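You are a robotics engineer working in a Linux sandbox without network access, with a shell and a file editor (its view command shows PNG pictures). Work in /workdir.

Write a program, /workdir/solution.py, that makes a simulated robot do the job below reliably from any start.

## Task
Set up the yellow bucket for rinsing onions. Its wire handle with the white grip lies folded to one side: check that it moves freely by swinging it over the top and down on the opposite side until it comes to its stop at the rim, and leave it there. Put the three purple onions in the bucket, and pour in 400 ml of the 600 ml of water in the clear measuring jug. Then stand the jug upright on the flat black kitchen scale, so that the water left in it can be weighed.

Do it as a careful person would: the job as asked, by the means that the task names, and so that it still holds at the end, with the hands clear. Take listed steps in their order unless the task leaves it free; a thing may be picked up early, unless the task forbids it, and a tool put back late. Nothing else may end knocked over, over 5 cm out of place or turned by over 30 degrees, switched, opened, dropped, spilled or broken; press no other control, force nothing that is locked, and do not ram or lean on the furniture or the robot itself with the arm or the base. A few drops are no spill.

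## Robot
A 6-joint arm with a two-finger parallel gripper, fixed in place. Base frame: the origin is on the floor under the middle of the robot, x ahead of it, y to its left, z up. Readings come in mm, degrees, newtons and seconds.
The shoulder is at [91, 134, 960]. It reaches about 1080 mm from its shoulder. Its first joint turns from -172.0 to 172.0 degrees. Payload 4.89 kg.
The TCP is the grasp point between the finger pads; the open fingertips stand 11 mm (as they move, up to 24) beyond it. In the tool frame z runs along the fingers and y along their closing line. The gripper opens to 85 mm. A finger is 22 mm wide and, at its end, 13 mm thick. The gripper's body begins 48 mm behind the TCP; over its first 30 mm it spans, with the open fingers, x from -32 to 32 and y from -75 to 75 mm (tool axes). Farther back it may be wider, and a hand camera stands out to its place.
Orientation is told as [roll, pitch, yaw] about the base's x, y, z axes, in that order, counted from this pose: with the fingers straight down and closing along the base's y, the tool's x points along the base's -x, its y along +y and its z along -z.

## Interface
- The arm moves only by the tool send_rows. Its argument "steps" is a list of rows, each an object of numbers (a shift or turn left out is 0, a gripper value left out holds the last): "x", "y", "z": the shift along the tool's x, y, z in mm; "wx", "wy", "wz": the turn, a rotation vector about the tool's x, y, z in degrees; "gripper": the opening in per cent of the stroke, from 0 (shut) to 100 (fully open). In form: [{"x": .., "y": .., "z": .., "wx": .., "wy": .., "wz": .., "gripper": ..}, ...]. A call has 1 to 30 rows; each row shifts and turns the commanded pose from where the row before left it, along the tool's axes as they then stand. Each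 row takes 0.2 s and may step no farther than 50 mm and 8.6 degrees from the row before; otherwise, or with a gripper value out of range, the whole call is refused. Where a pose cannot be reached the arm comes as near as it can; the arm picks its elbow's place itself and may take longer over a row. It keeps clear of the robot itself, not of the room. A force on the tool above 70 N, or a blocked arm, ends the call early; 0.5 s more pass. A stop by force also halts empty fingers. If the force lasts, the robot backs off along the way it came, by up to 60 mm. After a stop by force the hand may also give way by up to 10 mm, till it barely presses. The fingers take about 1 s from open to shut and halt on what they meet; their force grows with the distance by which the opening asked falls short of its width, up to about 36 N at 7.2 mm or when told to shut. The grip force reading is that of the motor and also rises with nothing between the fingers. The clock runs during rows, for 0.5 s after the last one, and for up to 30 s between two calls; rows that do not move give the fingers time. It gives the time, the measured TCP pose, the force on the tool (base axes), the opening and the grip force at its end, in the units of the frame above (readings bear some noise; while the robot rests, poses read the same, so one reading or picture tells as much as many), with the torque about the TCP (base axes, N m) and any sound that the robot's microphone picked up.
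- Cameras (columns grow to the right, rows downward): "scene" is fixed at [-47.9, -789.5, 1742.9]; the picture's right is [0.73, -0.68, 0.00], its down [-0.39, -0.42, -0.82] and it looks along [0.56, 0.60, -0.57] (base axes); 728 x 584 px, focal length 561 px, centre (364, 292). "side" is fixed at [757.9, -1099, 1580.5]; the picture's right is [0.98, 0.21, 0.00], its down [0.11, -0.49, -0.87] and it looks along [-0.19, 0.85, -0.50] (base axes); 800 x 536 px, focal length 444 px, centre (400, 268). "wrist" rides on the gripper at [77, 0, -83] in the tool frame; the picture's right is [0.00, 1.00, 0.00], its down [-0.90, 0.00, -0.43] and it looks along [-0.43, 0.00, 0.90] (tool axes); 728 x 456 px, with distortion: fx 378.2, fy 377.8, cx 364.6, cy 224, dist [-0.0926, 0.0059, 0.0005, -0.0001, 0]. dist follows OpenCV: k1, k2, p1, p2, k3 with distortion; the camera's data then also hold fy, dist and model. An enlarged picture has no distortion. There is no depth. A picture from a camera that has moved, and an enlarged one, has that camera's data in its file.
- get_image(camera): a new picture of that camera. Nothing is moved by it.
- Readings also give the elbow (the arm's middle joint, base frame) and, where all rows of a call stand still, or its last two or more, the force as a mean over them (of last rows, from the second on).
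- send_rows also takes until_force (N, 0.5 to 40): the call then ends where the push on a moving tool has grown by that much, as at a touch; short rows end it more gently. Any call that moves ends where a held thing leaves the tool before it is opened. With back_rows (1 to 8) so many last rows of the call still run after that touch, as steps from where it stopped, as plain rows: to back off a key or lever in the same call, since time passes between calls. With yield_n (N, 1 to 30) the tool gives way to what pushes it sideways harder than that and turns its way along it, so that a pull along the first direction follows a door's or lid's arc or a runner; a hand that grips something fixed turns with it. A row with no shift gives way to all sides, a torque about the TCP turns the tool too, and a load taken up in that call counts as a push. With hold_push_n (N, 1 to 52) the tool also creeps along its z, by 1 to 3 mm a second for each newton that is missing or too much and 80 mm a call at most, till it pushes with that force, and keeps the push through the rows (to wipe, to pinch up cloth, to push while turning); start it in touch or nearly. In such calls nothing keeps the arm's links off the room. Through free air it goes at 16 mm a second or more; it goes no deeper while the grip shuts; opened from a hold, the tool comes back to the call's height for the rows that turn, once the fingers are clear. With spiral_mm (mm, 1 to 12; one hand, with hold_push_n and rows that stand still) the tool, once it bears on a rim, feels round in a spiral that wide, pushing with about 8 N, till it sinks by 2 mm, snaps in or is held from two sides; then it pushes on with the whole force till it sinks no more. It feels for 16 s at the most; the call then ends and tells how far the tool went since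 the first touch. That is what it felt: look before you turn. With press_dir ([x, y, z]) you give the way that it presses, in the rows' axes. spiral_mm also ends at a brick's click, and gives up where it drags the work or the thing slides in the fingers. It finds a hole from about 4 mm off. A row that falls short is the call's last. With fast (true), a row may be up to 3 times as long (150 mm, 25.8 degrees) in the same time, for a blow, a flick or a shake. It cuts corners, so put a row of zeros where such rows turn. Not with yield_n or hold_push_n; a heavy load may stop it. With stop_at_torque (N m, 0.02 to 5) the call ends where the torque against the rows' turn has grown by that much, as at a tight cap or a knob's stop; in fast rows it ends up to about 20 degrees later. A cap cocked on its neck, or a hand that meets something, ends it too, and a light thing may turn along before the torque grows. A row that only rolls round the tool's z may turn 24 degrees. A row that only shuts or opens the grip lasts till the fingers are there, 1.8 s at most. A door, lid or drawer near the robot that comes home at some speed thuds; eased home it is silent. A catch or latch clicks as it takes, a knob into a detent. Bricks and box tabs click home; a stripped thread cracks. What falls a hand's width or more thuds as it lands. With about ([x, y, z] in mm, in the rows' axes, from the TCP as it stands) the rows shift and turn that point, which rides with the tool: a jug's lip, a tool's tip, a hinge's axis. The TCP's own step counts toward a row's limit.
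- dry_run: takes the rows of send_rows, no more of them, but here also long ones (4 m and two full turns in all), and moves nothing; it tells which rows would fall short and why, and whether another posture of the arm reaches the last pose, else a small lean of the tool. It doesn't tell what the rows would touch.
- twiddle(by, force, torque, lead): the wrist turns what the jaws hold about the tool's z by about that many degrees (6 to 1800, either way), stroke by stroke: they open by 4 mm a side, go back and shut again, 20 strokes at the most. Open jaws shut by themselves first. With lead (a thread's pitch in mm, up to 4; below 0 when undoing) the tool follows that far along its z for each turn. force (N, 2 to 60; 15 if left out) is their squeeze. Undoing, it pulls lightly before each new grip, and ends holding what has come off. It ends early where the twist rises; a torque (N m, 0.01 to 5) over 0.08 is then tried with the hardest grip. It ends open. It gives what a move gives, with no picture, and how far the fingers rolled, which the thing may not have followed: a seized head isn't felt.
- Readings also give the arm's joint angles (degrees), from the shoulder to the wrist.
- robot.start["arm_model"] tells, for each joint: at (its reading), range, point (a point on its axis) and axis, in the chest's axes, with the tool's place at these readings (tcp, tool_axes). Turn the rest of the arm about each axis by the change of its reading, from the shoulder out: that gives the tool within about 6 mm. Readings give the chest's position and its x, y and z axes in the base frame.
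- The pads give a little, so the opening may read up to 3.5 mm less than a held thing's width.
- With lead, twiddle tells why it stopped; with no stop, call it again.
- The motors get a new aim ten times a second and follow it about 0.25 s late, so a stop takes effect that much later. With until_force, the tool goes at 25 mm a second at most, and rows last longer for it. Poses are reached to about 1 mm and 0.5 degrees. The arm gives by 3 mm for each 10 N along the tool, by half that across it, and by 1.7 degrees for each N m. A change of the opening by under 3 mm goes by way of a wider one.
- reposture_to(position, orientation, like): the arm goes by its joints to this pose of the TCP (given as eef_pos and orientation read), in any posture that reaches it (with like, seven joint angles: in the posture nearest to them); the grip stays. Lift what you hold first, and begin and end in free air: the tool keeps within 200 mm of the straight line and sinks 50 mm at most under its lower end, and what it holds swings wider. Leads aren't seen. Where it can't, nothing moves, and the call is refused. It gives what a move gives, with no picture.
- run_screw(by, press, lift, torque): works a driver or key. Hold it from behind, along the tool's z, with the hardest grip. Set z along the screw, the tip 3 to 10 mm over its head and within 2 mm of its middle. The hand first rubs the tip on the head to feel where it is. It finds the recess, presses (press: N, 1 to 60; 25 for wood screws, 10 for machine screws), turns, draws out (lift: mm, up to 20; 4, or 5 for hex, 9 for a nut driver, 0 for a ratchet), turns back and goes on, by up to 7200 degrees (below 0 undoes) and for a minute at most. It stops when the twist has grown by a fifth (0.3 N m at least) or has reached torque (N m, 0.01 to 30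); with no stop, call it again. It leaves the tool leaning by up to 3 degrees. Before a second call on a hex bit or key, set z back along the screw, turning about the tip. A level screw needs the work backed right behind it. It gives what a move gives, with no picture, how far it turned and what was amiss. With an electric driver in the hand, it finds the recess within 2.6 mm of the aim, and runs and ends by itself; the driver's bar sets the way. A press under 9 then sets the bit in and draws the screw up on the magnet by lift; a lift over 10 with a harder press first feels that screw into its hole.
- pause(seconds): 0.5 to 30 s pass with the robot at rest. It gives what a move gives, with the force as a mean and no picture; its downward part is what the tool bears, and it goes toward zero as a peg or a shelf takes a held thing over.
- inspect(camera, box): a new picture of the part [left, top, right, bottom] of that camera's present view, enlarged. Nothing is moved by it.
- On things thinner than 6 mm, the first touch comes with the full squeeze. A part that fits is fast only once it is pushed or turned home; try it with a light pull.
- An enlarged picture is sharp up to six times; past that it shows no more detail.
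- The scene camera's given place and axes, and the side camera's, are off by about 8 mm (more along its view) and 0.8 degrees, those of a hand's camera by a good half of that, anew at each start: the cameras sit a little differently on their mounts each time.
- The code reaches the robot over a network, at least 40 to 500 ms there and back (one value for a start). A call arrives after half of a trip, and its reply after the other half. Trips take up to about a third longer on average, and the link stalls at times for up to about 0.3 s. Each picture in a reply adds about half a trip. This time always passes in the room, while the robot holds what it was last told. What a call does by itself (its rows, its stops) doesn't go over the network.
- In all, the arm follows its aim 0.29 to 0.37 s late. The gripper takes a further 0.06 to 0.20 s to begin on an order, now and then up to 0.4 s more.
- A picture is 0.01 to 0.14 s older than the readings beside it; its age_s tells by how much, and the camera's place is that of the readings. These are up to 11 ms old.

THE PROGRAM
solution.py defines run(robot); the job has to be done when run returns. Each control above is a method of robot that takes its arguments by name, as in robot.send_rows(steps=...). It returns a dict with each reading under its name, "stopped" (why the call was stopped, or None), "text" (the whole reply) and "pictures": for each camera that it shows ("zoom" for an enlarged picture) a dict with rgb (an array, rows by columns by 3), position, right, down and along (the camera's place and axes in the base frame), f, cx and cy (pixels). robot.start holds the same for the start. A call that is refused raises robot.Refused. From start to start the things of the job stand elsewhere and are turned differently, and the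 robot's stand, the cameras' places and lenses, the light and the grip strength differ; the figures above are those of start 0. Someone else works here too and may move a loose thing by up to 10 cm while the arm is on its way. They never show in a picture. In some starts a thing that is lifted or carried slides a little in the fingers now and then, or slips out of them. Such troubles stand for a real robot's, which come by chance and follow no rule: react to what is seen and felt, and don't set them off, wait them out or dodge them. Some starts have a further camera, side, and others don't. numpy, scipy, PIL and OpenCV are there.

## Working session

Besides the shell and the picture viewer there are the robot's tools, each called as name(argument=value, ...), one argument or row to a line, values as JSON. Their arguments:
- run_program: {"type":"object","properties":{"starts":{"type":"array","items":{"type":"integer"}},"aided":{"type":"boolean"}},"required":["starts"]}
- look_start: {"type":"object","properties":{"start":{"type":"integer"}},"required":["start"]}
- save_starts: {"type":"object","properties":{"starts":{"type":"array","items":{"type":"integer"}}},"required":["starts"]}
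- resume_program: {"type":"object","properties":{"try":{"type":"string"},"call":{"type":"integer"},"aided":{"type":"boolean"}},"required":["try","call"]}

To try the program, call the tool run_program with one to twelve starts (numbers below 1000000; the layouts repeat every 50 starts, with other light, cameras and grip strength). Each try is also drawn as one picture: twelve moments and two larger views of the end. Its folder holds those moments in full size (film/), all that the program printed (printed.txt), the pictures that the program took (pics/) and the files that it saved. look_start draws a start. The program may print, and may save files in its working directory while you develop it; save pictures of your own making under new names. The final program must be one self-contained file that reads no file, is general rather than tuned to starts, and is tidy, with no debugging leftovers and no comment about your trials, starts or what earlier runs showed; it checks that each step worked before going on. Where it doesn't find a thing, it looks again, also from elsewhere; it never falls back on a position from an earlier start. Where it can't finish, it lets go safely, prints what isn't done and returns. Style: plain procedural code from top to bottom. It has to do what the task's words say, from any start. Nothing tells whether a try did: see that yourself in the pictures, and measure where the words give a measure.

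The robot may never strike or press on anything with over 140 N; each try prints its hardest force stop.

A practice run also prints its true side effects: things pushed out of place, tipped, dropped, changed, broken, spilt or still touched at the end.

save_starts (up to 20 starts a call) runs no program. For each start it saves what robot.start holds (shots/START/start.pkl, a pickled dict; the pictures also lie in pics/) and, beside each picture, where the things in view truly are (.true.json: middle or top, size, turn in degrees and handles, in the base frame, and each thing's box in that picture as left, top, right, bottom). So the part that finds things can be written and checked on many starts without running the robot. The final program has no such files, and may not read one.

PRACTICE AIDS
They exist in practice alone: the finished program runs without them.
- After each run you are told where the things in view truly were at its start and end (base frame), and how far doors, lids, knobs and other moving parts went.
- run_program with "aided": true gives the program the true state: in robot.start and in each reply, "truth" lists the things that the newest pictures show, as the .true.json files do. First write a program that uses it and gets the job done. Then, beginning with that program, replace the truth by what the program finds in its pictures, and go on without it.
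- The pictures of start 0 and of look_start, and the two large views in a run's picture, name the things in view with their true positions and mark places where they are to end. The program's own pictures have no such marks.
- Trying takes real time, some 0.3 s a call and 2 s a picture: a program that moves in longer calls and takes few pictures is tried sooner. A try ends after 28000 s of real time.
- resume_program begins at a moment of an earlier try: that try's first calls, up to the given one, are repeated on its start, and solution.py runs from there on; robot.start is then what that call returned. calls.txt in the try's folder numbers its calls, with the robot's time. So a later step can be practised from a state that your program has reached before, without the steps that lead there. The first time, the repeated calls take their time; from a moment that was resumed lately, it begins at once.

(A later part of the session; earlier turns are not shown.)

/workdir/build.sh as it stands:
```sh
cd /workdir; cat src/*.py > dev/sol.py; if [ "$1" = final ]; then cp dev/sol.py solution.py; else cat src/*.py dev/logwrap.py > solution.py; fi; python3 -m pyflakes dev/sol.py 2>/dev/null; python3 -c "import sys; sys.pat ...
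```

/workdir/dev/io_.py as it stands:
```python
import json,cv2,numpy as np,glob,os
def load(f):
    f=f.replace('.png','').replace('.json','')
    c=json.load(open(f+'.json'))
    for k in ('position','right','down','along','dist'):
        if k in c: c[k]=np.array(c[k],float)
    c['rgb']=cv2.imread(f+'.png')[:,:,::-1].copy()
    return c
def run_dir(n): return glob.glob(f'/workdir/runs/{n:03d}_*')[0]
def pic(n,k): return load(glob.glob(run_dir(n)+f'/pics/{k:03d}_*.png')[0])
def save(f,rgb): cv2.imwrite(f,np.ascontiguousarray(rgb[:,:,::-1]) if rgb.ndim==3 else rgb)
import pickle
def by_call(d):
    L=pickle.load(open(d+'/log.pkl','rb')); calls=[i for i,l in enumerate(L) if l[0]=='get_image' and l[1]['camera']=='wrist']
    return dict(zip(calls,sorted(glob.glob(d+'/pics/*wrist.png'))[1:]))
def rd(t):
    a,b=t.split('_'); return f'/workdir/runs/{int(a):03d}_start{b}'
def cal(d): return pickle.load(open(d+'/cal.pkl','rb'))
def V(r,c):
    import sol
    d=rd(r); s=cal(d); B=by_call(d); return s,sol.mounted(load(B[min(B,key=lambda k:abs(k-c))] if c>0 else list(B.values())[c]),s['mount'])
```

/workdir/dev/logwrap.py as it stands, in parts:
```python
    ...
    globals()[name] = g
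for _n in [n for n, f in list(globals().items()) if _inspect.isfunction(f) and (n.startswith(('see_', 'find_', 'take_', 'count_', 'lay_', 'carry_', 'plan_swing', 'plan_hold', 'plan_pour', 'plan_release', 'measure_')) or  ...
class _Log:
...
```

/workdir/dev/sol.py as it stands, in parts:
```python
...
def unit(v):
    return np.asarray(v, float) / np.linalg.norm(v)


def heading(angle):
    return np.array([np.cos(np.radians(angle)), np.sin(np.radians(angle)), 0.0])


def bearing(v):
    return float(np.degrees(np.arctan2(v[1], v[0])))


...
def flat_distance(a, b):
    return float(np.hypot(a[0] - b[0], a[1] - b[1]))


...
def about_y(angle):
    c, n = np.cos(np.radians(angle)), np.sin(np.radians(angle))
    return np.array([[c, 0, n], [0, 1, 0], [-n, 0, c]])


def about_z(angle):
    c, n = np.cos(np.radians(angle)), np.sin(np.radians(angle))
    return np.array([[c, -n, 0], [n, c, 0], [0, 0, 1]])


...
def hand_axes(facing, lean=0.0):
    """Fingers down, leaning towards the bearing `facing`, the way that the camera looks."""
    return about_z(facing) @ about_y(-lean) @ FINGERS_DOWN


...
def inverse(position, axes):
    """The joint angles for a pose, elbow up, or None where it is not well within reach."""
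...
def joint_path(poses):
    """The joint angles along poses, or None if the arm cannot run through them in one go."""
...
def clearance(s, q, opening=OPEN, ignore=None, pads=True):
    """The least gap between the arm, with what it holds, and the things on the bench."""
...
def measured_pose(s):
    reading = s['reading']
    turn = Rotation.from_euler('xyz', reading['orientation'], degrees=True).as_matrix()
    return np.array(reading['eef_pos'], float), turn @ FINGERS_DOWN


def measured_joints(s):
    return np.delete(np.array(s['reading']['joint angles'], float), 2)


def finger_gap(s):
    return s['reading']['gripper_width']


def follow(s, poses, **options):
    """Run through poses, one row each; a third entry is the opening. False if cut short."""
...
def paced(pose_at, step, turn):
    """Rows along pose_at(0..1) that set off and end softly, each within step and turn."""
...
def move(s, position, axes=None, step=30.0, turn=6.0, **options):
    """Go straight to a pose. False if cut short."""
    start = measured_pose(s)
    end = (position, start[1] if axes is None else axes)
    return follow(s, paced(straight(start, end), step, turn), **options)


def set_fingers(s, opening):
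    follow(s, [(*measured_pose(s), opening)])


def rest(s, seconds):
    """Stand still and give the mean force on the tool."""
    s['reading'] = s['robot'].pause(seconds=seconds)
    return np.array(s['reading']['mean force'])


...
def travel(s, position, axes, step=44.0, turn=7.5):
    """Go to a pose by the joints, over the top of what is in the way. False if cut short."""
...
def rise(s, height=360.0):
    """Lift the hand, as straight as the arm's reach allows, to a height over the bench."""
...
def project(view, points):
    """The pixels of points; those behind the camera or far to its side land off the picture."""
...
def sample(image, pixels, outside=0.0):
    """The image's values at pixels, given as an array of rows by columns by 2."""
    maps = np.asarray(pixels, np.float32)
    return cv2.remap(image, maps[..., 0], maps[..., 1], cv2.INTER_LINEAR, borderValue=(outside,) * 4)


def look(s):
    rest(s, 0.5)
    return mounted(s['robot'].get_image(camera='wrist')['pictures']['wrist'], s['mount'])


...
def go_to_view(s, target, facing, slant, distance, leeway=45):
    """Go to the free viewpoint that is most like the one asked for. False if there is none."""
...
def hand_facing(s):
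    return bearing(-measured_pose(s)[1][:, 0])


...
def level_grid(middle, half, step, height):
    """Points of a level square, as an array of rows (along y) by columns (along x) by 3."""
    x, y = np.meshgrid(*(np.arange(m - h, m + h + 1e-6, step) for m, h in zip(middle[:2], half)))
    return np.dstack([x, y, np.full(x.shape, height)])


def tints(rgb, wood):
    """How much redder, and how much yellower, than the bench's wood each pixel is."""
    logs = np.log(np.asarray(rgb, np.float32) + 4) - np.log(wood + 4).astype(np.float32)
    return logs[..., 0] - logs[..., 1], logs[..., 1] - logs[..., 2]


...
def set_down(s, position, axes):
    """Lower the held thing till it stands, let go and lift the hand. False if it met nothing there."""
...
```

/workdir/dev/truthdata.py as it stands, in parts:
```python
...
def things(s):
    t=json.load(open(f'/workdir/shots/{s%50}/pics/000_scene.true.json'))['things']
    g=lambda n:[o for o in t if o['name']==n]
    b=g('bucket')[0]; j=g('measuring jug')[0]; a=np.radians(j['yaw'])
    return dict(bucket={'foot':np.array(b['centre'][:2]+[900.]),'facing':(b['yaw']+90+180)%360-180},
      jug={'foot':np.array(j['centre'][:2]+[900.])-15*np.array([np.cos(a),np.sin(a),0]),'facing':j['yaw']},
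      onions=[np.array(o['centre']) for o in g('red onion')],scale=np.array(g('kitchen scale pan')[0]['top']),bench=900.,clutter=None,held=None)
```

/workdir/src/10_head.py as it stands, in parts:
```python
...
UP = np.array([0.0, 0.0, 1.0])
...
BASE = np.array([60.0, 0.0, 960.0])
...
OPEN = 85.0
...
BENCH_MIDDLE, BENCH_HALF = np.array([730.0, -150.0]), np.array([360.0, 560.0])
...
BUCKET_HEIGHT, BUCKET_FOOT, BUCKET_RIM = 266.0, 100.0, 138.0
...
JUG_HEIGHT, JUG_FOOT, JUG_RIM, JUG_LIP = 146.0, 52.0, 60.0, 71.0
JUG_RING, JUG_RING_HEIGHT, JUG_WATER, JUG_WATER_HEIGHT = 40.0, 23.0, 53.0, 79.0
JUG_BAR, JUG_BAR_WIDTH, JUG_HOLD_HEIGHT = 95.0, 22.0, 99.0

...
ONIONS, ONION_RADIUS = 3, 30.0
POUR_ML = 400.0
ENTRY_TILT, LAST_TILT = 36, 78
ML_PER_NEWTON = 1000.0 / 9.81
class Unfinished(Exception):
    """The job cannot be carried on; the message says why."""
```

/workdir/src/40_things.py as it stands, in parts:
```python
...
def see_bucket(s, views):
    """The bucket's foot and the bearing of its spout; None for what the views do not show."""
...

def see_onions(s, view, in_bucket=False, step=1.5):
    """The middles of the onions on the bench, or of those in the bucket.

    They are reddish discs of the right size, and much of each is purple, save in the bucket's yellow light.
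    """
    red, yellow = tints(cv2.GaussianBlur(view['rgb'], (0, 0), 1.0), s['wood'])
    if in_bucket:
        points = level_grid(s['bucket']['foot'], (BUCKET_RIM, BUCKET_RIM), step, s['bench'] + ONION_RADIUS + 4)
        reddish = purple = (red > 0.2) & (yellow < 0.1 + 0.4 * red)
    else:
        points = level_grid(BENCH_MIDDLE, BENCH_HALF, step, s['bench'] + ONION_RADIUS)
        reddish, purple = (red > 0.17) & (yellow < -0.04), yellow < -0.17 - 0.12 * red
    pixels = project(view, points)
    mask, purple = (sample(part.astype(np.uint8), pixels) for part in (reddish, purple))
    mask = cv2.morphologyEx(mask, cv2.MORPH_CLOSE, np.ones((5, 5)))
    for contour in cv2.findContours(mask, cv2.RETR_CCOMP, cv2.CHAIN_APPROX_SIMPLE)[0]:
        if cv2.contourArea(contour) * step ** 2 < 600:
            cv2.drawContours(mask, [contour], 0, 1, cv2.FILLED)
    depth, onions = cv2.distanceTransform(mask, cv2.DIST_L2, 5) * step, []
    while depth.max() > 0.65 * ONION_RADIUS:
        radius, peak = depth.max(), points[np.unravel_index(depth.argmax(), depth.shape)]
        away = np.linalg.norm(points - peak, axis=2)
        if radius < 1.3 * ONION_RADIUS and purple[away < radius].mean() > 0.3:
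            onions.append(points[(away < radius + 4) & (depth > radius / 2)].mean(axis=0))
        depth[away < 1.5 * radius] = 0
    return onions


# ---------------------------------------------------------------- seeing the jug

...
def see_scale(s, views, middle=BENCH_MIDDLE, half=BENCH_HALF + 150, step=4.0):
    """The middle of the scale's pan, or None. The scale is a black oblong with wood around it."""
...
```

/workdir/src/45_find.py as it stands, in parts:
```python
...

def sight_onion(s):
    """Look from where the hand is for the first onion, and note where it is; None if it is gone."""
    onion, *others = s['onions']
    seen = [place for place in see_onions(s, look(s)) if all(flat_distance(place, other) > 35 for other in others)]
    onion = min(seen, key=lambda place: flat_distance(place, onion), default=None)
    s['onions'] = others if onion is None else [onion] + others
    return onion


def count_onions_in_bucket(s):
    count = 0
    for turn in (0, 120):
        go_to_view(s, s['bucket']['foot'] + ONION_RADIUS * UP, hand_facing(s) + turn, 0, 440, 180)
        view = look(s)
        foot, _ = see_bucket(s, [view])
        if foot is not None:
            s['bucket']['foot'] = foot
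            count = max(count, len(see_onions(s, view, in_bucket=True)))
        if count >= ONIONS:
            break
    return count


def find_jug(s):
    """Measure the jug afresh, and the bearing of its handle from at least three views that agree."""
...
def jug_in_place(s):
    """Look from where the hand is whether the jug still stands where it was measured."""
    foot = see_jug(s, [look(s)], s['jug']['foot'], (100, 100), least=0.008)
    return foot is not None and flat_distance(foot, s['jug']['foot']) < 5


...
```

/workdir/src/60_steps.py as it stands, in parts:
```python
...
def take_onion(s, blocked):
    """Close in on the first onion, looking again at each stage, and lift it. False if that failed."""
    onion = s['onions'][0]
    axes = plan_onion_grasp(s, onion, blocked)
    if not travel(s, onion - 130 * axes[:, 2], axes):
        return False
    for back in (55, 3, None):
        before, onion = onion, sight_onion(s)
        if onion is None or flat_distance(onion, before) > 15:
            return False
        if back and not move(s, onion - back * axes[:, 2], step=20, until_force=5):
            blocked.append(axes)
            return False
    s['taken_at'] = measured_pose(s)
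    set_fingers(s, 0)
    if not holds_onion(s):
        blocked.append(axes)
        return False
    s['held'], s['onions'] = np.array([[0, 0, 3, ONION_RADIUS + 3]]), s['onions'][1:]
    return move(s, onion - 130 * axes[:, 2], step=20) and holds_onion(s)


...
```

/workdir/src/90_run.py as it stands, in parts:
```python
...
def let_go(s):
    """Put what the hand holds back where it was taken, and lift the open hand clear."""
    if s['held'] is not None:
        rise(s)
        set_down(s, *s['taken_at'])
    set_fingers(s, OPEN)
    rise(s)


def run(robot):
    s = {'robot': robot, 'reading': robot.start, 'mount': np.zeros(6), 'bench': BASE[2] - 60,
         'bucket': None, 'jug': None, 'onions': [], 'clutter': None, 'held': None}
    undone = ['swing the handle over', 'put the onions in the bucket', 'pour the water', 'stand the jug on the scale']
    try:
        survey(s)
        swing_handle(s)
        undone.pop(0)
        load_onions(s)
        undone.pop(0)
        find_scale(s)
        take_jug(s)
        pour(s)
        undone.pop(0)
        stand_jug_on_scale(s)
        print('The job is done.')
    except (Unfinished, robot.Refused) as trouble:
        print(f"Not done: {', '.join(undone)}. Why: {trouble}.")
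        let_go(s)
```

View /workdir/m.png

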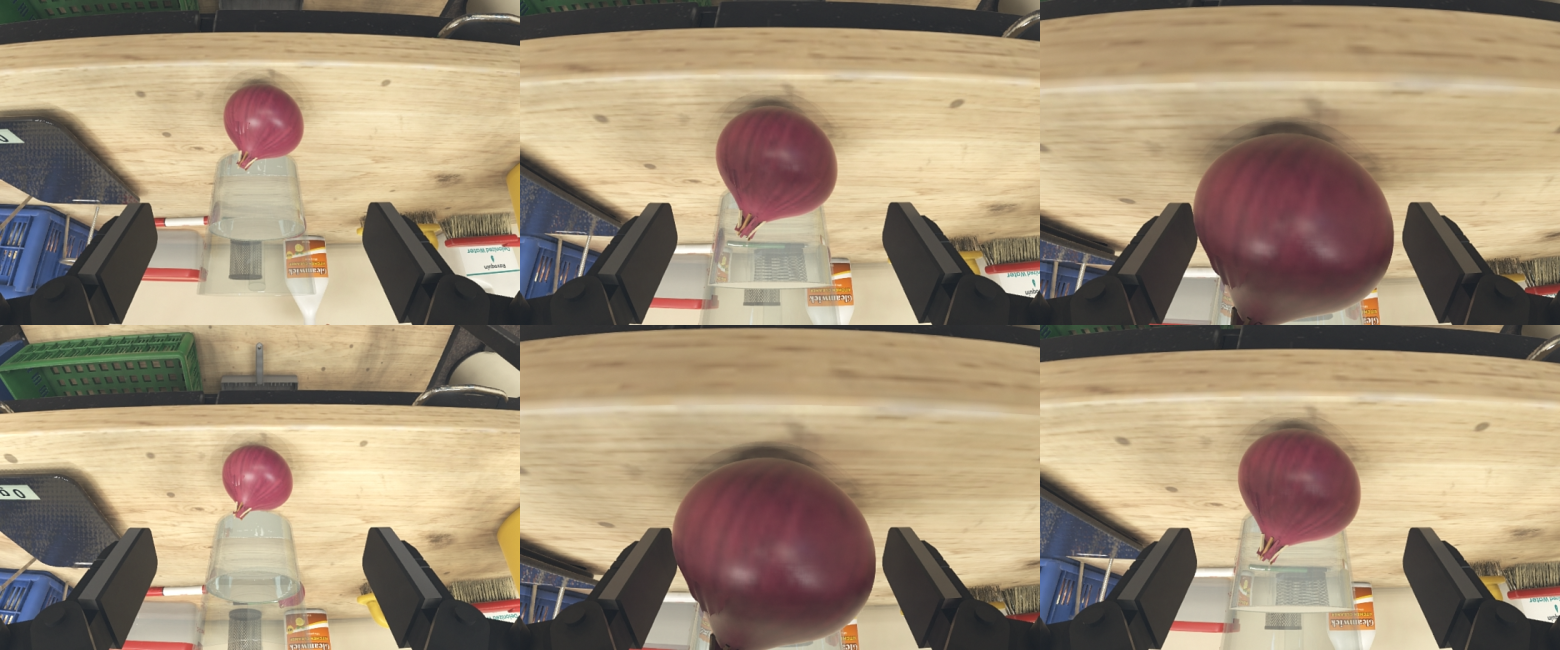

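```bash
cd /workdir && python3 - <<'E'
import re
def sub(f,a,b):
    t=open(f).read(); assert t.count(a)==1,(f,a,t.count(a)); open(f,'w').write(t.replace(a,b))
sub('src/10_head.py',"JUG_BAR, JUG_BAR_WIDTH, JUG_HOLD_HEIGHT = 95.0, 22.0, 99.0","JUG_BAR, JUG_TAPER = 95.0, 2.3\n\n# The fingers span the jug's handle, from its back to the inside of the rim, well above the water.\nHOLD_OUT, HOLD_HEIGHT, HOLD_WIDTH = 79.5, 116.0, 49.0")
t=open('src/40_things.py').read()
a=t.index('def see_onions'); b=t.index('# ---------------------------------------------------------------- seeing the jug')
t=t[:a]+'''def onion_discs(s, view, points, in_bucket=False):
    """The points of a flat grid at which the view shows the middle of an onion.

    Onions are reddish discs of the right size, and much of each is purple, save in the bucket's yellow light.
    """
    red, yellow = tints(cv2.GaussianBlur(view['rgb'], (0, 0), 1.0), s['wood'])
    if in_bucket:
        reddish = purple = (red > 0.2) & (yellow < 0.1 + 0.4 * red)
    else:
        reddish, purple = (red > 0.17) & (yellow < -0.04), yellow < -0.17 - 0.12 * red
    pixels, step = project(view, points), np.linalg.norm(points[0, 1] - points[0, 0])
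    mask, purple = (sample(part.astype(np.uint8), pixels) for part in (reddish, purple))
    mask = cv2.morphologyEx(mask, cv2.MORPH_CLOSE, np.ones((5, 5)))
    for contour in cv2.findContours(mask, cv2.RETR_CCOMP, cv2.CHAIN_APPROX_SIMPLE)[0]:
        if cv2.contourArea(contour) * step ** 2 < 600:
            cv2.drawContours(mask, [contour], 0, 1, cv2.FILLED)
    depth, onions = cv2.distanceTransform(mask, cv2.DIST_L2, 5) * step, []
    while depth.max() > 0.65 * ONION_RADIUS:
        radius, peak = depth.max(), points[np.unravel_index(depth.argmax(), depth.shape)]
        away = np.linalg.norm(points - peak, axis=2)
        if radius < 1.3 * ONION_RADIUS and purple[away < radius].mean() > 0.3:
            onions.append(points[(away < radius + 4) & (depth > radius / 2)].mean(axis=0))
        depth[away < 1.5 * radius] = 0
    return onions


def see_onions(s, view):
    return onion_discs(s, view, level_grid(BENCH_MIDDLE, BENCH_HALF, 1.5, s['bench'] + ONION_RADIUS))


def see_onions_in_bucket(s, view):
    floor = level_grid(s['bucket']['foot'], (BUCKET_RIM, BUCKET_RIM), 1.5, s['bench'] + ONION_RADIUS + 4)
    return onion_discs(s, view, floor, in_bucket=True)


def see_onion_at(s, view, place):
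    """The middle of the onion that lies near a place, measured across the line of sight; or None."""
    sight = unit(place - view['place'])
    right, offsets = unit(np.cross(view['axes'][:, 1], sight)), np.arange(-70, 70, 1.0)
    points = place + offsets[None, :, None] * right + offsets[:, None, None] * np.cross(sight, right)
    near = [onion for onion in onion_discs(s, view, points) if np.linalg.norm(onion - place) < 15]
    return np.append(near[0][:2], place[2]) if near else None


'''+t[b:]
open('src/40_things.py','w').write(t)
t=open('src/45_find.py').read()
a=t.index('def sight_onion'); b=t.index('def count_onions_in_bucket')
t=t[:a]+'''def onion_in_place(s):
    """Look from where the hand is whether the first onion lies where it did; its place is noted anew."""
    (before, *others), view = s['onions'], look(s)
    onion = see_onion_at(s, view, before)
    if onion is not None:
        s['onions'][0] = onion
        return True
    seen = [place for place in see_onions(s, view) if all(flat_distance(place, other) > 35 for other in others)]
    s['onions'] = sorted(seen, key=lambda place: flat_distance(place, before))[:1] + others
    return False


'''+t[b:]
t=t.replace("see_onions(s, view, in_bucket=True)","see_onions_in_bucket(s, view)")
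open('src/45_find.py','w').write(t)
sub('src/60_steps.py','''        before, onion = onion, sight_onion(s)
        if onion is None or flat_distance(onion, before) > 15:
            return False
''','''        if not onion_in_place(s):
            return False
        onion = s['onions'][0]
''')
sub('dev/logwrap.py',"'sight_onion'","'onion_in_place', 'lower', 'bring_jug_to_bucket'")
E
cat > src/70_jug.py <<'E'


# ---------------------------------------------------------------- the jug

def jug_hand_axes(spout, tilt, hold):
    """The hand on the jug's handle, the spout towards a bearing and tipped down by `tilt`.

    A hold tells on which side the camera is (roll) and how far the hand leans to the side.
    """
    return about_z(spout) @ about_y(tilt - JUG_TAPER) @ hand_axes(hold['roll'], hold['lean'])


def standing_pose(foot, spout, hold):
    """The hand on the handle of the upright jug whose foot is at a place."""
    return foot - HOLD_OUT * heading(spout) + HOLD_HEIGHT * UP, jug_hand_axes(spout, 0, hold)


def pouring_pose(plan, tilt):
    """The hand with the jug's lip over the plan's aim and all of the jug just above the bucket's rim.

    Up to ENTRY_TILT, before water runs, the jug comes in from nearer to the robot.
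    """
    turn = about_z(plan['spout']) @ about_y(tilt)
    drop = (turn @ [JUG_LIP - JUG_FOOT, 0, JUG_HEIGHT])[2]
    lip = plan['aim'] + max(0, 1 - tilt / ENTRY_TILT) * plan['pull'] + (BUCKET_HEIGHT + 25 + max(drop, 10)) * UP
    position = lip + turn @ [-JUG_LIP - HOLD_OUT, 0, HOLD_HEIGHT - JUG_HEIGHT]
    return position, jug_hand_axes(plan['spout'], tilt, plan['hold'])


def jug_balls(hold):
    """Balls in the tool frame that stand for the held jug."""
    balls = [(*(out * heading(angle) + height * UP), 20)
             for angle in range(0, 360, 45) for out, height in ((34, 18), (38, 72), (42, 128))]
    balls = np.array(balls + [(JUG_LIP - 15, 0, JUG_HEIGHT - 12, 16), (-JUG_BAR, 0, 40, 16)])
    position, axes = standing_pose(np.zeros(3), 0, hold)
    return np.column_stack([(balls[:, :3] - position) @ axes, balls[:, 3]])


def plan_pour(s, hold):
    """Where to hold the lip, and with the spout at which bearing, so that the arm can tip the jug; or None."""
    foot, roll, best = s['bucket']['foot'], measured_joints(s)[5], (np.inf, None)
    inwards = -heading(bearing(foot - BASE))
    for short, spout, pull in itertools.product((0, 30, 60), range(-180, 180, 10), range(0, 241, 40)):
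        plan = {'aim': foot + short * inwards - 10 * heading(spout), 'pull': pull * inwards, 'spout': spout, 'hold': hold}
        path = joint_path(pouring_pose(plan, tilt) for tilt in range(0, LAST_TILT + 1, 6))
        if path is None:
            continue
        cost = np.abs(path[:, 4] - 90).max() + abs(path[0, 5] - roll) / 8 + pull / 10 + short
        cost += 3 * max(0, 25 - path[:, 2].min())
        if cost < best[0] and min(clearance(s, q, HOLD_WIDTH, ignore=s['jug']) for q in path) > 5:
            best = (cost, plan)
    return best[1]


def plan_standing(s, foot, hold):
    """The pose that stands the jug at a place with the hand on the robot's side of it, or None."""
    for turn in sorted(range(-135, 136, 15), key=abs):
        position, axes = standing_pose(foot, bearing(foot - BASE) + turn, hold)
        path = joint_path([(position + height * UP, axes) for height in (0, 80, 160)])
        if path is not None and np.abs(path[:, 5]).max() < 150:
            return position, axes
    return None


def plan_hold(s):
    """How to take the jug's handle so that the hand has room, and can pour and reach the scale."""
    jug = s['jug']
    for lean, roll in itertools.product((0, 8, -8, 16, -16), (90, -90)):
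        hold = {'lean': lean, 'roll': roll}
        position, axes = standing_pose(jug['foot'], jug['facing'] + 180, hold)
        path = joint_path([(position + height * UP, axes) for height in (0, 60, 120)])
        if (path is not None and min(clearance(s, q, ignore=jug) for q in path) > 8
                and plan_standing(s, s['pan'], hold) and plan_pour(s, hold)):
            return hold
    raise Unfinished("the jug's handle is out of reach")


def load(s, seconds):
    """What the hand bears, in grams or millilitres."""
    return -rest(s, seconds)[2] * ML_PER_NEWTON


def holds_jug(s):
    return abs(finger_gap(s) - HOLD_WIDTH) < 5


def lower(s, position):
    """Lower the held thing till it stands, the hand being about at a position. False if it met nothing."""
    if move(s, position - 12 * UP, step=8, until_force=3):
        return False
    return move(s, measured_pose(s)[0] - 4 * UP, step=3)


def release(s):
    set_fingers(s, OPEN)
    s['held'] = None
    move(s, measured_pose(s)[0] + 110 * UP, step=20)


def take_jug(s):
    """Take the jug by its handle from above, lift it and feel that it hangs in the hand."""
    for _ in range(6):
        find_jug(s)
        s['hold'] = plan_hold(s)
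        position, axes = s['taken_at'] = standing_pose(s['jug']['foot'], s['jug']['facing'] + 180, s['hold'])
        if not (travel(s, position + 120 * UP, axes) and jug_in_place(s)
                and move(s, position + 65 * UP, step=20, until_force=3) and jug_in_place(s)
                and move(s, position, step=20, until_force=3)):
            continue
        set_fingers(s, 0)
        if holds_jug(s) and move(s, position + 25 * UP, step=5) and load(s, 2) > 650:
            s['held'] = jug_balls(s['hold'])
            if rise(s, 300) and holds_jug(s):
                s['jug'] = None
                return
        if holds_jug(s):
            lower(s, position)
        release(s)
    raise Unfinished('the jug could not be taken')


def bring_jug_to_bucket(s):
    """Hold the upright jug ready by the bucket, seen to be in its place; gives the pour's plan."""
    for _ in range(4):
        plan = plan_pour(s, s['hold'])
        if plan is None:
            raise Unfinished('the arm cannot tip the jug over the bucket')
        if not (travel(s, *pouring_pose(plan, 0), step=25, turn=4) and holds_jug(s)):
            raise Unfinished('the jug did not get to the bucket')
        foot, _ = see_bucket(s, [look(s)])
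        if foot is None or flat_distance(foot, s['bucket']['foot']) < 15:
            return plan
        s['bucket']['foot'] = foot
    raise Unfinished('the bucket does not stay in its place')


def tip_jug(s, plan, first, last, turn):
    return follow(s, paced(lambda share: pouring_pose(plan, first + share * (last - first)), 15, turn))


def pour(s):
    """Tip the jug by ever smaller steps till the hand bears POUR_ML less, and weigh it again upright."""
    plan = bring_jug_to_bucket(s)
    full, tilt, poured = load(s, 20), ENTRY_TILT, 0.0
    for _ in range(3):
        going = tip_jug(s, plan, 0, tilt, 2)
        while going and poured < POUR_ML - 6 and tilt < LAST_TILT:
            before, tilt = tilt, tilt + np.clip((POUR_ML - poured) / 30, 0.3, 5)
            going = tip_jug(s, plan, before, tilt, 1)
            rest(s, 4)
            poured = full - load(s, 3 if poured < 250 else 12)
        tip_jug(s, plan, tilt, 0, 3)
        poured = full - load(s, 15)
        if not holds_jug(s):
            raise Unfinished('the jug slipped out of the hand')
        if poured > POUR_ML - 20:
            return poured
    raise Unfinished(f'only {poured:.0f} ml were poured')


def stand_jug_on_scale(s):
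    position, axes = plan_standing(s, s['pan'], s['hold'])
    travel(s, position + 160 * UP, axes, step=30, turn=5)
    see_scale(s, [look(s)])
    move(s, position + 45 * UP, step=20)
    see_scale(s, [look(s)])
    if not lower(s, position):
        raise Unfinished('the jug did not come to stand on the scale')
    load(s, 1)
    release(s)
    see_scale(s, [look(s)])
    s['jug'] = {'foot': s['pan'], 'facing': None}
    go_to_view(s, s['pan'] + 80 * UP, hand_facing(s), 0, 320, 180)
    see_scale(s, [look(s)])
E
python3 - <<'E'
def sub(f,a,b):
    t=open(f).read(); assert t.count(a)==1,(f,a,t.count(a)); open(f,'w').write(t.replace(a,b))
sub('/workdir/src/90_run.py',"""        set_down(s, *s['taken_at'])
""","""        travel(s, s['taken_at'][0] + 60 * UP, s['taken_at'][1], step=25, turn=4)
        lower(s, s['taken_at'][0])
""")
sub('/workdir/src/90_run.py',"        pour(s)\n","        poured = pour(s)\n")
sub('/workdir/src/90_run.py',"print('The job is done.')","print(f'The job is done; {poured:.0f} ml were poured.')")
E
sh build.sh; cat dev/plan_all.py; cat dev/t_on.py
```

```text
import sys,time; sys.path.insert(0,'/workdir/dev')
import numpy as np,sol,truthdata
rng=np.random.default_rng(int(sys.argv[2]) if len(sys.argv)>2 else 0); D=float(sys.argv[1])
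def shift(): return D*sol.heading(rng.uniform(0,360))
for st in range(50):
    s=truthdata.things(st); s['pan']=s['scale']; s['reading']={'joint angles':[0,0,0,60,60,90,0]}
    s['bucket']['foot']+=shift(); s['jug']['foot']+=shift(); s['onions']=[o+shift() for o in s['onions']]
    out=[st]; t=time.time()
    sol.travel=lambda s,p,a,**k:(p,a)
    for side in (0,180):
        f=s['bucket']['facing']+side; g=sol.grip_middle(s['bucket'],f); r=sol.go_to_view(s,g,f+180,25,230,90)
        if r:
            c=r[0]+r[1]@sol.CAMERA_PLACE-g; out.append('g%.0f'%np.degrees(np.arctan2(c@sol.heading(f),c[2])))
        else: out.append('NOVIEW')
    if len(sys.argv)>3:
        try: sol.plan_swing(s)
        except sol.Unfinished: out.append('NOSWING'+str(s['bucket']['foot'][:2].round())+str(round(s['bucket']['facing'])))
    for o in s['onions']:
        try:
            a=sol.plan_onion_grasp(s,o,[]); out.append('o%.0f'%sol.clearance(s,sol.inverse(o,a),ignore=o))
        except sol.Unfinished: out.append('NOONION'+str(o[:2].round()))
    s['onions']=[]; s['held']=np.array([[0,0,3,33]])
    try: out.append('r%.0f'%(sol.plan_release(s)[0][2]-900))
    except sol.Unfinished: out.append('NOREL')
    s['held']=None
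    try:
        h=sol.plan_hold(s); s['held']=sol.jug_balls(h); s['jug']=None; p=sol.plan_pour(s,h); out+=[(h['slant'],h['roll']),(p['spout'],round(sol.flat_distance(p['aim'],s['bucket']['foot']))) if p else 'NOPOUR']
    except sol.Unfinished: out.append('NOHOLD'+str(s['bucket']['foot'][:2].round())+str(s['jug']['foot'][:2].round()))
    print(*out,'%.1fs'%(time.time()-t),end='\n')
import sys,time; sys.path.insert(0,'/workdir/dev'); sys.path.insert(0,'/workdir')
import numpy as np,cv2,sol,io_,truthdata,glob
np.set_printoptions(precision=1,suppress=True,linewidth=200)
for d in sorted(sum([glob.glob(f'runs/{p}*') for p in sys.argv[1:]],[])):
    st=int(d.split('start')[1]); T=truthdata.things(st); s=io_.cal(d)
    V=[sol.mounted(io_.load(f),s['mount']) for f in sorted(glob.glob(d+'/pics/*wrist.png'))[1:6]]
    print(d,[[round(min(sol.flat_distance(o,k) for k in T['onions'])) for o in sol.see_onions(s,v)] for v in V])
```

```bash
cd /workdir && cat > dev/plan_jug.py <<'E'
import sys,time; sys.path.insert(0,'/workdir/dev')
import numpy as np,sol,truthdata
rng=np.random.default_rng(int(sys.argv[2]) if len(sys.argv)>2 else 0); D=float(sys.argv[1])
def shift(): return D*sol.heading(rng.uniform(0,360))
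for st in range(50):
    s=truthdata.things(st); s['pan']=s['scale']; s['reading']={'joint angles':[0,0,0,60,60,90,0]}
    s['bucket']['foot']+=shift(); s['jug']['foot']+=shift(); s['onions']=[]; s['held']=None
    try:
        h=sol.plan_hold(s); q=sol.inverse(*sol.standing_pose(s['jug']['foot'],s['jug']['facing']+180,h)); s['reading']['joint angles'][6]=q[5]
        s['held']=sol.jug_balls(h); s['jug']=None; p=sol.plan_pour(s,h)
        pos,ax=sol.pouring_pose(p,0); loc=(s['bucket']['foot']+266*sol.UP+138*np.array([sol.heading(a) for a in range(0,360,10)])-pos)@ax-sol.CAMERA_PLACE
        z=loc@[-.43,0,.9]; vis=(np.abs(loc[:,1]/z)<1)&(np.abs(loc@[-.9,0,-.43]/z)<.6)
        print(st,(h['lean'],h['roll'],p['spout'],round(sol.flat_distance(p['aim'],s['bucket']['foot'])),round(np.linalg.norm(p['pull'])),'%d%%'%(100*vis.mean())),end='; ')
    except sol.Unfinished: print(st,'NOHOLD',s['bucket']['foot'][:2].round(),s['jug']['foot'][:2].round(),end='; ')
E
(python3 dev/plan_jug.py 0 > /tmp/a &  python3 dev/plan_jug.py 100 > /tmp/b; wait); tr -d "'" < /tmp/a; echo; echo; tr -d "'" < /tmp/b
python3 - <<'E'
import sys; sys.path.insert(0,'/workdir/dev')
import io_,sol,numpy as np,truthdata
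T=truthdata.things(35); print(); print(T['onions'])
for c in (68,71,74,79,84,87,90,133,136,139,147,163,51,54,57,95,98,101):
    s,v=io_.V('23_35',c); o=min(T['onions'],key=lambda o:sol.flat_distance(o,v['place'])); o=np.append(o[:2],s['bench']+30)
    print(c,[None if r is None else (r-o).round(1)[:2].tolist() for r in (sol.see_onion_at(s,v,o+d) for d in ([0,0,0],[6,6,0],[-8,0,0]))])
E
```

```text
0 (0, 90, -180, 10, 120, 63%); 1 (0, 90, -160, 10, 160, 69%); 2 (0, 90, -170, 10, 160, 69%); 3 (0, 90, -170, 10, 80, 69%); 4 (0, 90, -170, 10, 80, 69%); 5 (0, 90, -170, 10, 40, 55%); 6 (0, 90, -170, 10, 120, 69%); 7 (0, 90, -180, 10, 200, 58%); 8 (0, 90, 170, 10, 80, 69%); 9 (0, 90, -180, 10, 120, 69%); 10 (0, 90, -170, 10, 80, 69%); 11 (0, 90, -170, 10, 120, 63%); 12 (0, 90, -170, 10, 120, 63%); 13 (0, 90, -170, 10, 80, 69%); 14 (0, 90, -170, 10, 120, 69%); 15 (0, 90, -170, 10, 120, 63%); 16 (0, 90, -170, 10, 120, 69%); 17 (0, 90, -170, 20, 240, 50%); 18 (0, 90, -160, 10, 240, 55%); 19 (0, 90, -180, 10, 40, 55%); 20 (0, 90, -170, 10, 120, 69%); 21 (0, 90, -180, 10, 80, 69%); 22 (0, 90, -170, 10, 80, 69%); 23 (0, 90, -170, 10, 160, 63%); 24 (8, -90, -180, 10, 160, 100%); 25 (0, 90, -170, 10, 120, 69%); 26 (0, 90, -170, 10, 160, 69%); 27 (0, 90, -180, 10, 80, 69%); 28 (0, 90, -170, 10, 120, 69%); 29 (0, 90, -180, 10, 40, 55%); 30 (0, 90, -170, 10, 120, 63%); 31 (0, 90, -170, 10, 160, 69%); 32 (0, 90, -160, 10, 120, 69%); 33 (0, 90, -170, 10, 120, 69%); 34 (0, 90, -170, 10, 80, 69%); 35 (0, 90, -170, 10, 160, 69%); 36 (0, 90, -160, 10, 120, 69%); 37 (0, 90, -180, 10, 80, 69%); 38 (0, 90, -180, 10, 120, 63%); 39 (0, 90, -170, 10, 240, 55%); 40 (0, 90, -170, 10, 120, 63%); 41 (0, 90, -180, 10, 120, 69%); 42 (0, 90, -170, 10, 120, 63%); 43 (0, 90, -160, 10, 80, 69%); 44 (0, 90, -170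, 10, 200, 63%); 45 (0, 90, -160, 10, 200, 63%); 46 (0, 90, -170, 10, 240, 50%); 47 (0, 90, -170, 10, 160, 63%); 48 (0, 90, -180, 10, 80, 69%); 49 (0, 90, -170, 10, 120, 69%); 

0 (0, -90, -180, 10, 40, 63%); 1 (0, 90, -170, 50, 240, 38%); 2 (0, 90, -180, 10, 160, 69%); 3 (0, 90, -170, 10, 0, 55%); 4 (0, 90, 10, 10, 0, 55%); 5 (0, 90, -180, 10, 40, 55%); 6 (0, 90, -180, 10, 160, 69%); 7 NOHOLD [667.  71.] [ 668. -195.]; 8 (0, 90, 170, 10, 160, 69%); 9 (0, 90, -170, 10, 120, 69%); 10 (0, 90, -170, 10, 200, 69%); 11 (0, 90, -180, 10, 40, 55%); 12 (0, 90, -170, 10, 40, 55%); 13 (0, 90, -170, 10, 160, 69%); 14 (0, 90, -180, 10, 80, 69%); 15 (0, 90, -170, 10, 40, 58%); 16 (0, 90, -170, 10, 200, 58%); 17 (0, 90, -170, 10, 120, 69%); 18 (0, 90, -160, 10, 120, 63%); 19 (0, 90, -180, 10, 160, 69%); 20 (0, 90, -180, 10, 0, 55%); 21 (0, 90, 0, 10, 0, 55%); 22 (0, 90, -160, 10, 40, 55%); 23 (0, 90, -160, 20, 240, 47%); 24 NOHOLD [728. 302.] [ 770. -366.]; 25 (0, -90, -180, 10, 120, 80%); 26 NOHOLD [721. 144.] [ 731. -280.]; 27 (0, 90, -170, 10, 40, 55%); 28 (0, 90, -10, 10, 0, 55%); 29 (0, 90, -170, 10, 80, 69%); 30 (0, 90, -160, 10, 80, 69%); 31 (0, 90, -170, 50, 240, 41%); 32 (0, 90, -150, 10, 160, 63%); 33 (16, 90, -140, 10, 160, 75%); 34 (0, 90, -160, 10, 80, 69%); 35 (16, 90, -150, 10, 40, 55%); 36 (0, 90, -160, 10, 80, 69%); 37 (0, 90, -170, 10, 0, 55%); 38 (0, 90, 170, 10, 40, 55%); 39 (8, 90, -130, 52, 200, 100%); 40 (0, 90, -180, 10, 80, 69%); 41 (0, 90, -180, 10, 40, 58%); 42 (0, 90, -160, 10, 80, 69%); 43 (0, 90, -20, 10, 0, 55%); 44 (0, 90, -170, 50, 240, 38%); 45 (0, 90, -170, 50, 200, 47%); 46 NOHOLD [769. 283.] [ 683. -448.]; 47 (8, 90, -160, 50, 200, 55%); 48 (0, 90, -170, 10, 160, 69%); 49 (0, 90, -180, 10, 160, 63%); 
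[array([ 530., -234.,  932.]), array([ 532., -106.,  931.]), array([ 828., -182.,  926.])]
68 [[-0.9, -0.1], [3.2, -0.2], [-6.0, -0.2]]
71 [[-1.0, 0.0], [4.0, -0.3], [-7.1, 0.2]]
74 [[-1.1, -0.5], [4.9, -1.5], [-8.6, -0.1]]
79 [[-1.1, -0.1], [2.3, -0.3], [-5.4, -0.1]]
84 [[-1.0, -0.1], [3.0, -0.2], [-5.9, -0.1]]
87 [[-0.9, -0.4], [4.2, -0.5], [-7.1, -0.4]]
90 [[-1.2, -0.3], [4.8, -1.4], [-8.6, -0.2]]
133 [[-0.9, 0.0], [3.2, -0.1], [-6.1, -0.0]]
136 [[-1.0, 0.0], [3.9, -0.3], [-7.0, 0.1]]
139 [[-1.2, -0.2], [4.7, -1.1], [-8.6, 0.1]]
147 [[-0.8, 0.1], [4.1, -0.3], [-6.9, 0.2]]
163 [[-1.2, -0.3], [4.9, -1.3], [-8.6, -0.1]]
51 [[0.6, 1.7], [0.4, 1.8], [0.7, 1.8]]
54 [[0.1, 2.8], [-0.4, 3.3], [0.3, 2.9]]
57 [[0.1, 3.0], [-0.6, 4.3], [0.7, 3.4]]
95 [[2.0, 1.5], [2.1, 2.1], [1.8, 1.0]]
98 [[2.5, 2.0], [3.2, 3.4], [2.1, 0.9]]
101 [[3.0, 1.8], [4.4, 4.7], [2.3, -0.2]]
```

```bash
cd /workdir && python3 - <<'E'
import sys; sys.path.insert(0,'/workdir/dev')
import sol,numpy as np,truthdata
S=sol
# share of displaced jugs that can be taken, by hover height
rng=np.random.default_rng(1); res={120:0,65:0,0:0}; n=0; pour=0; m=0
for st in range(50):
    for k in range(12):
        s=truthdata.things(st); f=s['jug']['foot']+rng.uniform(60,100)*S.heading(k*30); n+=1
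        for H in res:
            res[H]+=any(S.joint_path([(p+h*S.UP,a) for h in (0,H)]) is not None for p,a in (S.standing_pose(f,s['jug']['facing']+180,{'lean':l,'roll':r}) for l in (0,8,-8,16,-16) for r in (90,-90)))
    for k in range(3):
        s=truthdata.things(st); s['bucket']['foot']+=rng.uniform(60,100)*S.heading(rng.uniform(0,360)); s['onions']=[]; s['jug']=None; s['reading']={'joint angles':[0,0,0,60,60,90,0]}; h={'lean':0,'roll':90}; s['held']=S.jug_balls(h); m+=1
        if np.linalg.norm(s['bucket']['foot'][:2]-[60,0])<650 or S.plan_pour(s,h): pour+=1
        else: print(st,s['bucket']['foot'].round())
print(n,res,m,pour)
E
grep -h "see_jug\|see_bucket" runs/02[0-3]_*/notes.txt | wc -l
```

```text
17 [770. 245. 900.]
17 [755. 277. 900.]
17 [810. 227. 900.]
600 {120: 589, 65: 595, 0: 597} 150 147
267
```

run_program(
  starts=[45,35,44,24],
)

```text
start 45: the program ran to its end; ended at 499 s after 172 calls; force stops 0; side effects: none; picture: runs/027_start45/film.png
truly, at the start (base frame, mm): bucket handle middle [614.0, 195.0, 1138.0], turned to -93.0 degrees (shut 93.0, open -93.0); red onion middle [481.0, 87.0, 932.0], turned 92.0 degrees; bucket middle [619.0, 328.0, 1032.0], turned 178.0 degrees; red onion middle [633.0, -12.0, 931.0], turned 109.0 degrees; red onion middle [938.0, 35.0, 926.0], turned 158.0 degrees; measuring jug middle [577.0, -227.0, 972.0], turned -47.0 degrees; kitchen scale pan top [612.0, -500.0, 918.0], turned -90.0 degrees
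truly, at the end (base frame, mm): bucket handle middle [629.0, 463.0, 1138.0], turned to 93.0 degrees (shut 93.0, open -93.0); red onion middle [638.0, 330.0, 936.0], turned 126.0 degrees; bucket middle [623.0, 331.0, 1032.0], turned 178.0 degrees; red onion middle [695.0, 304.0, 929.0], turned 11.0 degrees; red onion middle [577.0, 318.0, 930.0], turned -167.0 degrees; measuring jug middle [597.0, -488.0, 990.0], turned 138.0 degrees; kitchen scale pan top [612.0, -500.0, 918.0], turned -90.0 degrees; large sizing ring middle [810.0, -564.0, 949.0], turned 0.0 degrees; kitchen scale middle [594.0, -500.0, 909.0], turned -90.0 degrees; small sizing ring middle [655.0, -659.0, 936.0], turned 0.0 degrees; kitchen scale tare button middle [508.0, -555.0, 919.0], slid to -0.0 (shut 0.0, open 2.0); marker pen middle [824.0, -400.0, 909.0], turned -82.0 degrees; lid middle [974.0, -470.0, 996.0], turned -90.0 degrees; onion middle [816.0, -724.0, 941.0], turned 0.0 degrees; onion middle [882.0, -680.0, 944.0], turned 0.0 degrees; sample box middle [974.0, -470.0, 949.0], turned -90.0 degrees
truly, parts that move: bucket handle turns from 93 (shut) to -93 (open) degrees: -93 at the start, -93 to 93 on the way, 93 at the end; kitchen scale tare button slides from 0 (shut) to 2 (open) mm: -0 at the start, -0 to -0 on the way, -0 at the end; spray bottle trigger turns from 0 (shut) to 20 (open) degrees: -0 at the start, -0 to -0 on the way, -0 at the end; left packing bench drawer slides from 0 (shut) to 415 (open) mm: 0 at the start, 0 to 0 on the way, 0 at the end
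The job is done; 399 ml were poured.

start 35: the program ran to its end; ended at 520 s after 177 calls; force stops 0; side effects: none; picture: runs/027_start35/film.png
truly, at the start (base frame, mm): bucket handle middle [761.0, 179.0, 1138.0], turned to -93.0 degrees (shut 93.0, open -93.0); red onion middle [530.0, -234.0, 932.0], turned -85.0 degrees; bucket middle [632.0, 209.0, 1032.0], turned -103.0 degrees; red onion middle [532.0, -106.0, 931.0], turned 48.0 degrees; red onion middle [828.0, -182.0, 926.0], turned -172.0 degrees; measuring jug middle [675.0, -240.0, 972.0], turned 0.0 degrees; kitchen scale pan top [662.0, -500.0, 918.0], turned -90.0 degrees
truly, at the end (base frame, mm): bucket handle middle [500.0, 244.0, 1138.0], turned to 93.0 degrees (shut 93.0, open -93.0); red onion middle [628.0, 276.0, 930.0], turned -11.0 degrees; bucket middle [629.0, 211.0, 1032.0], turned -104.0 degrees; red onion middle [643.0, 209.0, 935.0], turned 82.0 degrees; red onion middle [585.0, 198.0, 930.0], turned 172.0 degrees; measuring jug middle [654.0, -489.0, 990.0], turned 141.0 degrees; kitchen scale pan top [662.0, -500.0, 918.0], turned -90.0 degrees; kitchen scale middle [644.0, -500.0, 909.0], turned -90.0 degrees; large sizing ring middle [860.0, -564.0, 949.0], turned 0.0 degrees; small sizing ring middle [705.0, -659.0, 936.0], turned 0.0 degrees; kitchen scale tare button middle [558.0, -555.0, 919.0], slid to -0.0 (shut 0.0, open 2.0); marker pen middle [874.0, -400.0, 909.0], turned -82.0 degrees; lid middle [1024.0, -470.0, 996.0], turned -90.0 degrees; onion middle [866.0, -724.0, 941.0], turned 0.0 degrees; onion middle [932.0, -680.0, 944.0], turned 0.0 degrees; sample box middle [1024.0, -470.0, 949.0], turned -90.0 degrees
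truly, parts that move: bucket handle turns from 93 (shut) to -93 (open) degrees: -93 at the start, -93 to 93 on the way, 93 at the end; kitchen scale tare button slides from 0 (shut) to 2 (open) mm: -0 at the start, -0 to -0 on the way, -0 at the end; spray bottle trigger turns from 0 (shut) to 20 (open) degrees: -0 at the start, -0 to -0 on the way, -0 at the end; left packing bench drawer slides from 0 (shut) to 415 (open) mm: 0 at the start, 0 to 0 on the way, 0 at the end
The job is done; 411 ml were poured.

start 44: the program ran to its end; ended at 525 s after 169 calls; force stops 0; side effects: none; picture: runs/027_start44/film.png
truly, at the start (base frame, mm): bucket handle middle [776.0, 297.0, 1138.0], turned to -93.0 degrees (shut 93.0, open -93.0); red onion middle [573.0, -120.0, 932.0], turned -125.0 degrees; bucket middle [651.0, 253.0, 1032.0], turned -71.0 degrees; red onion middle [780.0, -232.0, 931.0], turned -167.0 degrees; red onion middle [878.0, -334.0, 926.0], turned -7.0 degrees; measuring jug middle [548.0, -285.0, 972.0], turned 88.0 degrees; kitchen scale pan top [662.0, -550.0, 918.0], turned -90.0 degrees
truly, at the end (base frame, mm): bucket handle middle [525.0, 204.0, 1138.0], turned to 93.0 degrees (shut 93.0, open -93.0); red onion middle [665.0, 250.0, 936.0], turned -91.0 degrees; bucket middle [650.0, 247.0, 1032.0], turned -71.0 degrees; red onion middle [582.0, 234.0, 927.0], turned -46.0 degrees; red onion middle [607.0, 311.0, 933.0], turned 11.0 degrees; measuring jug middle [650.0, -536.0, 990.0], turned 135.0 degrees; kitchen scale pan top [662.0, -550.0, 918.0], turned -90.0 degrees; kitchen scale middle [644.0, -550.0, 909.0], turned -90.0 degrees; large sizing ring middle [860.0, -614.0, 949.0], turned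 0.0 degrees; small sizing ring middle [705.0, -709.0, 936.0], turned 0.0 degrees; kitchen scale tare button middle [558.0, -605.0, 919.0], slid to -0.0 (shut 0.0, open 2.0); marker pen middle [874.0, -450.0, 909.0], turned -82.0 degrees; lid middle [1024.0, -520.0, 996.0], turned -90.0 degrees; onion middle [866.0, -774.0, 941.0], turned 0.0 degrees; onion middle [932.0, -730.0, 944.0], turned 0.0 degrees; sample box middle [1024.0, -520.0, 949.0], turned -90.0 degrees
truly, parts that move: bucket handle turns from 93 (shut) to -93 (open) degrees: -93 at the start, -93 to 93 on the way, 93 at the end; kitchen scale tare button slides from 0 (shut) to 2 (open) mm: -0 at the start, -0 to -0 on the way, -0 at the end; spray bottle trigger turns from 0 (shut) to 20 (open) degrees: -0 at the start, -0 to -0 on the way, -0 at the end; left packing bench drawer slides from 0 (shut) to 415 (open) mm: 0 at the start, 0 to 0 on the way, 0 at the end; right packing bench drawer slides from 0 (shut) to 415 (open) mm: 0 at the start, 0 to 0 on the way, 0 at the end
The job is done; 399 ml were poured.

start 24: the program ran to its end; ended at 536 s after 201 calls; force stops 0; side effects: none; picture: runs/027_start24/film.png
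truly, at the start (base frame, mm): bucket handle middle [611.0, 381.0, 1138.0], turned to -93.0 degrees (shut 93.0, open -93.0); red onion middle [637.0, -4.0, 932.0], turned -22.0 degrees; bucket middle [642.0, 252.0, 1032.0], turned 13.0 degrees; red onion middle [655.0, -138.0, 931.0], turned 2.0 degrees; red onion middle [829.0, -114.0, 926.0], turned -110.0 degrees; measuring jug middle [734.0, -286.0, 972.0], turned -28.0 degrees; kitchen scale pan top [662.0, -500.0, 918.0], turned -90.0 degrees
truly, at the end (base frame, mm): bucket handle middle [675.0, 123.0, 1138.0], turned to 93.0 degrees (shut 93.0, open -93.0); red onion middle [599.0, 265.0, 936.0], turned 37.0 degrees; bucket middle [644.0, 252.0, 1032.0], turned 13.0 degrees; red onion middle [665.0, 245.0, 934.0], turned 53.0 degrees; red onion middle [632.0, 248.0, 975.0], turned -75.0 degrees; measuring jug middle [646.0, -493.0, 990.0], turned 136.0 degrees; kitchen scale pan top [662.0, -500.0, 918.0], turned -90.0 degrees; small sizing ring middle [705.0, -659.0, 936.0], turned 0.0 degrees; kitchen scale tare button middle [558.0, -555.0, 919.0], slid to -0.0 (shut 0.0, open 2.0); kitchen scale middle [644.0, -500.0, 909.0], turned -90.0 degrees; large sizing ring middle [860.0, -564.0, 949.0], turned 0.0 degrees; marker pen middle [874.0, -400.0, 909.0], turned -82.0 degrees; onion middle [866.0, -724.0, 941.0], turned 0.0 degrees; steel mixing bowl middle [644.0, -860.0, 962.0], turned -90.0 degrees
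truly, parts that move: bucket handle turns from 93 (shut) to -93 (open) degrees: -93 at the start, -93 to 93 on the way, 93 at the end; kitchen scale tare button slides from 0 (shut) to 2 (open) mm: -0 at the start, -0 to -0 on the way, -0 at the end; spray bottle trigger turns from 0 (shut) to 20 (open) degrees: -0 at the start, -0 to -0 on the way, -0 at the end; left packing bench drawer slides from 0 (shut) to 415 (open) mm: 0 at the start, 0 to 0 on the way, 0 at the end
The job is done; 397 ml were poured.
```

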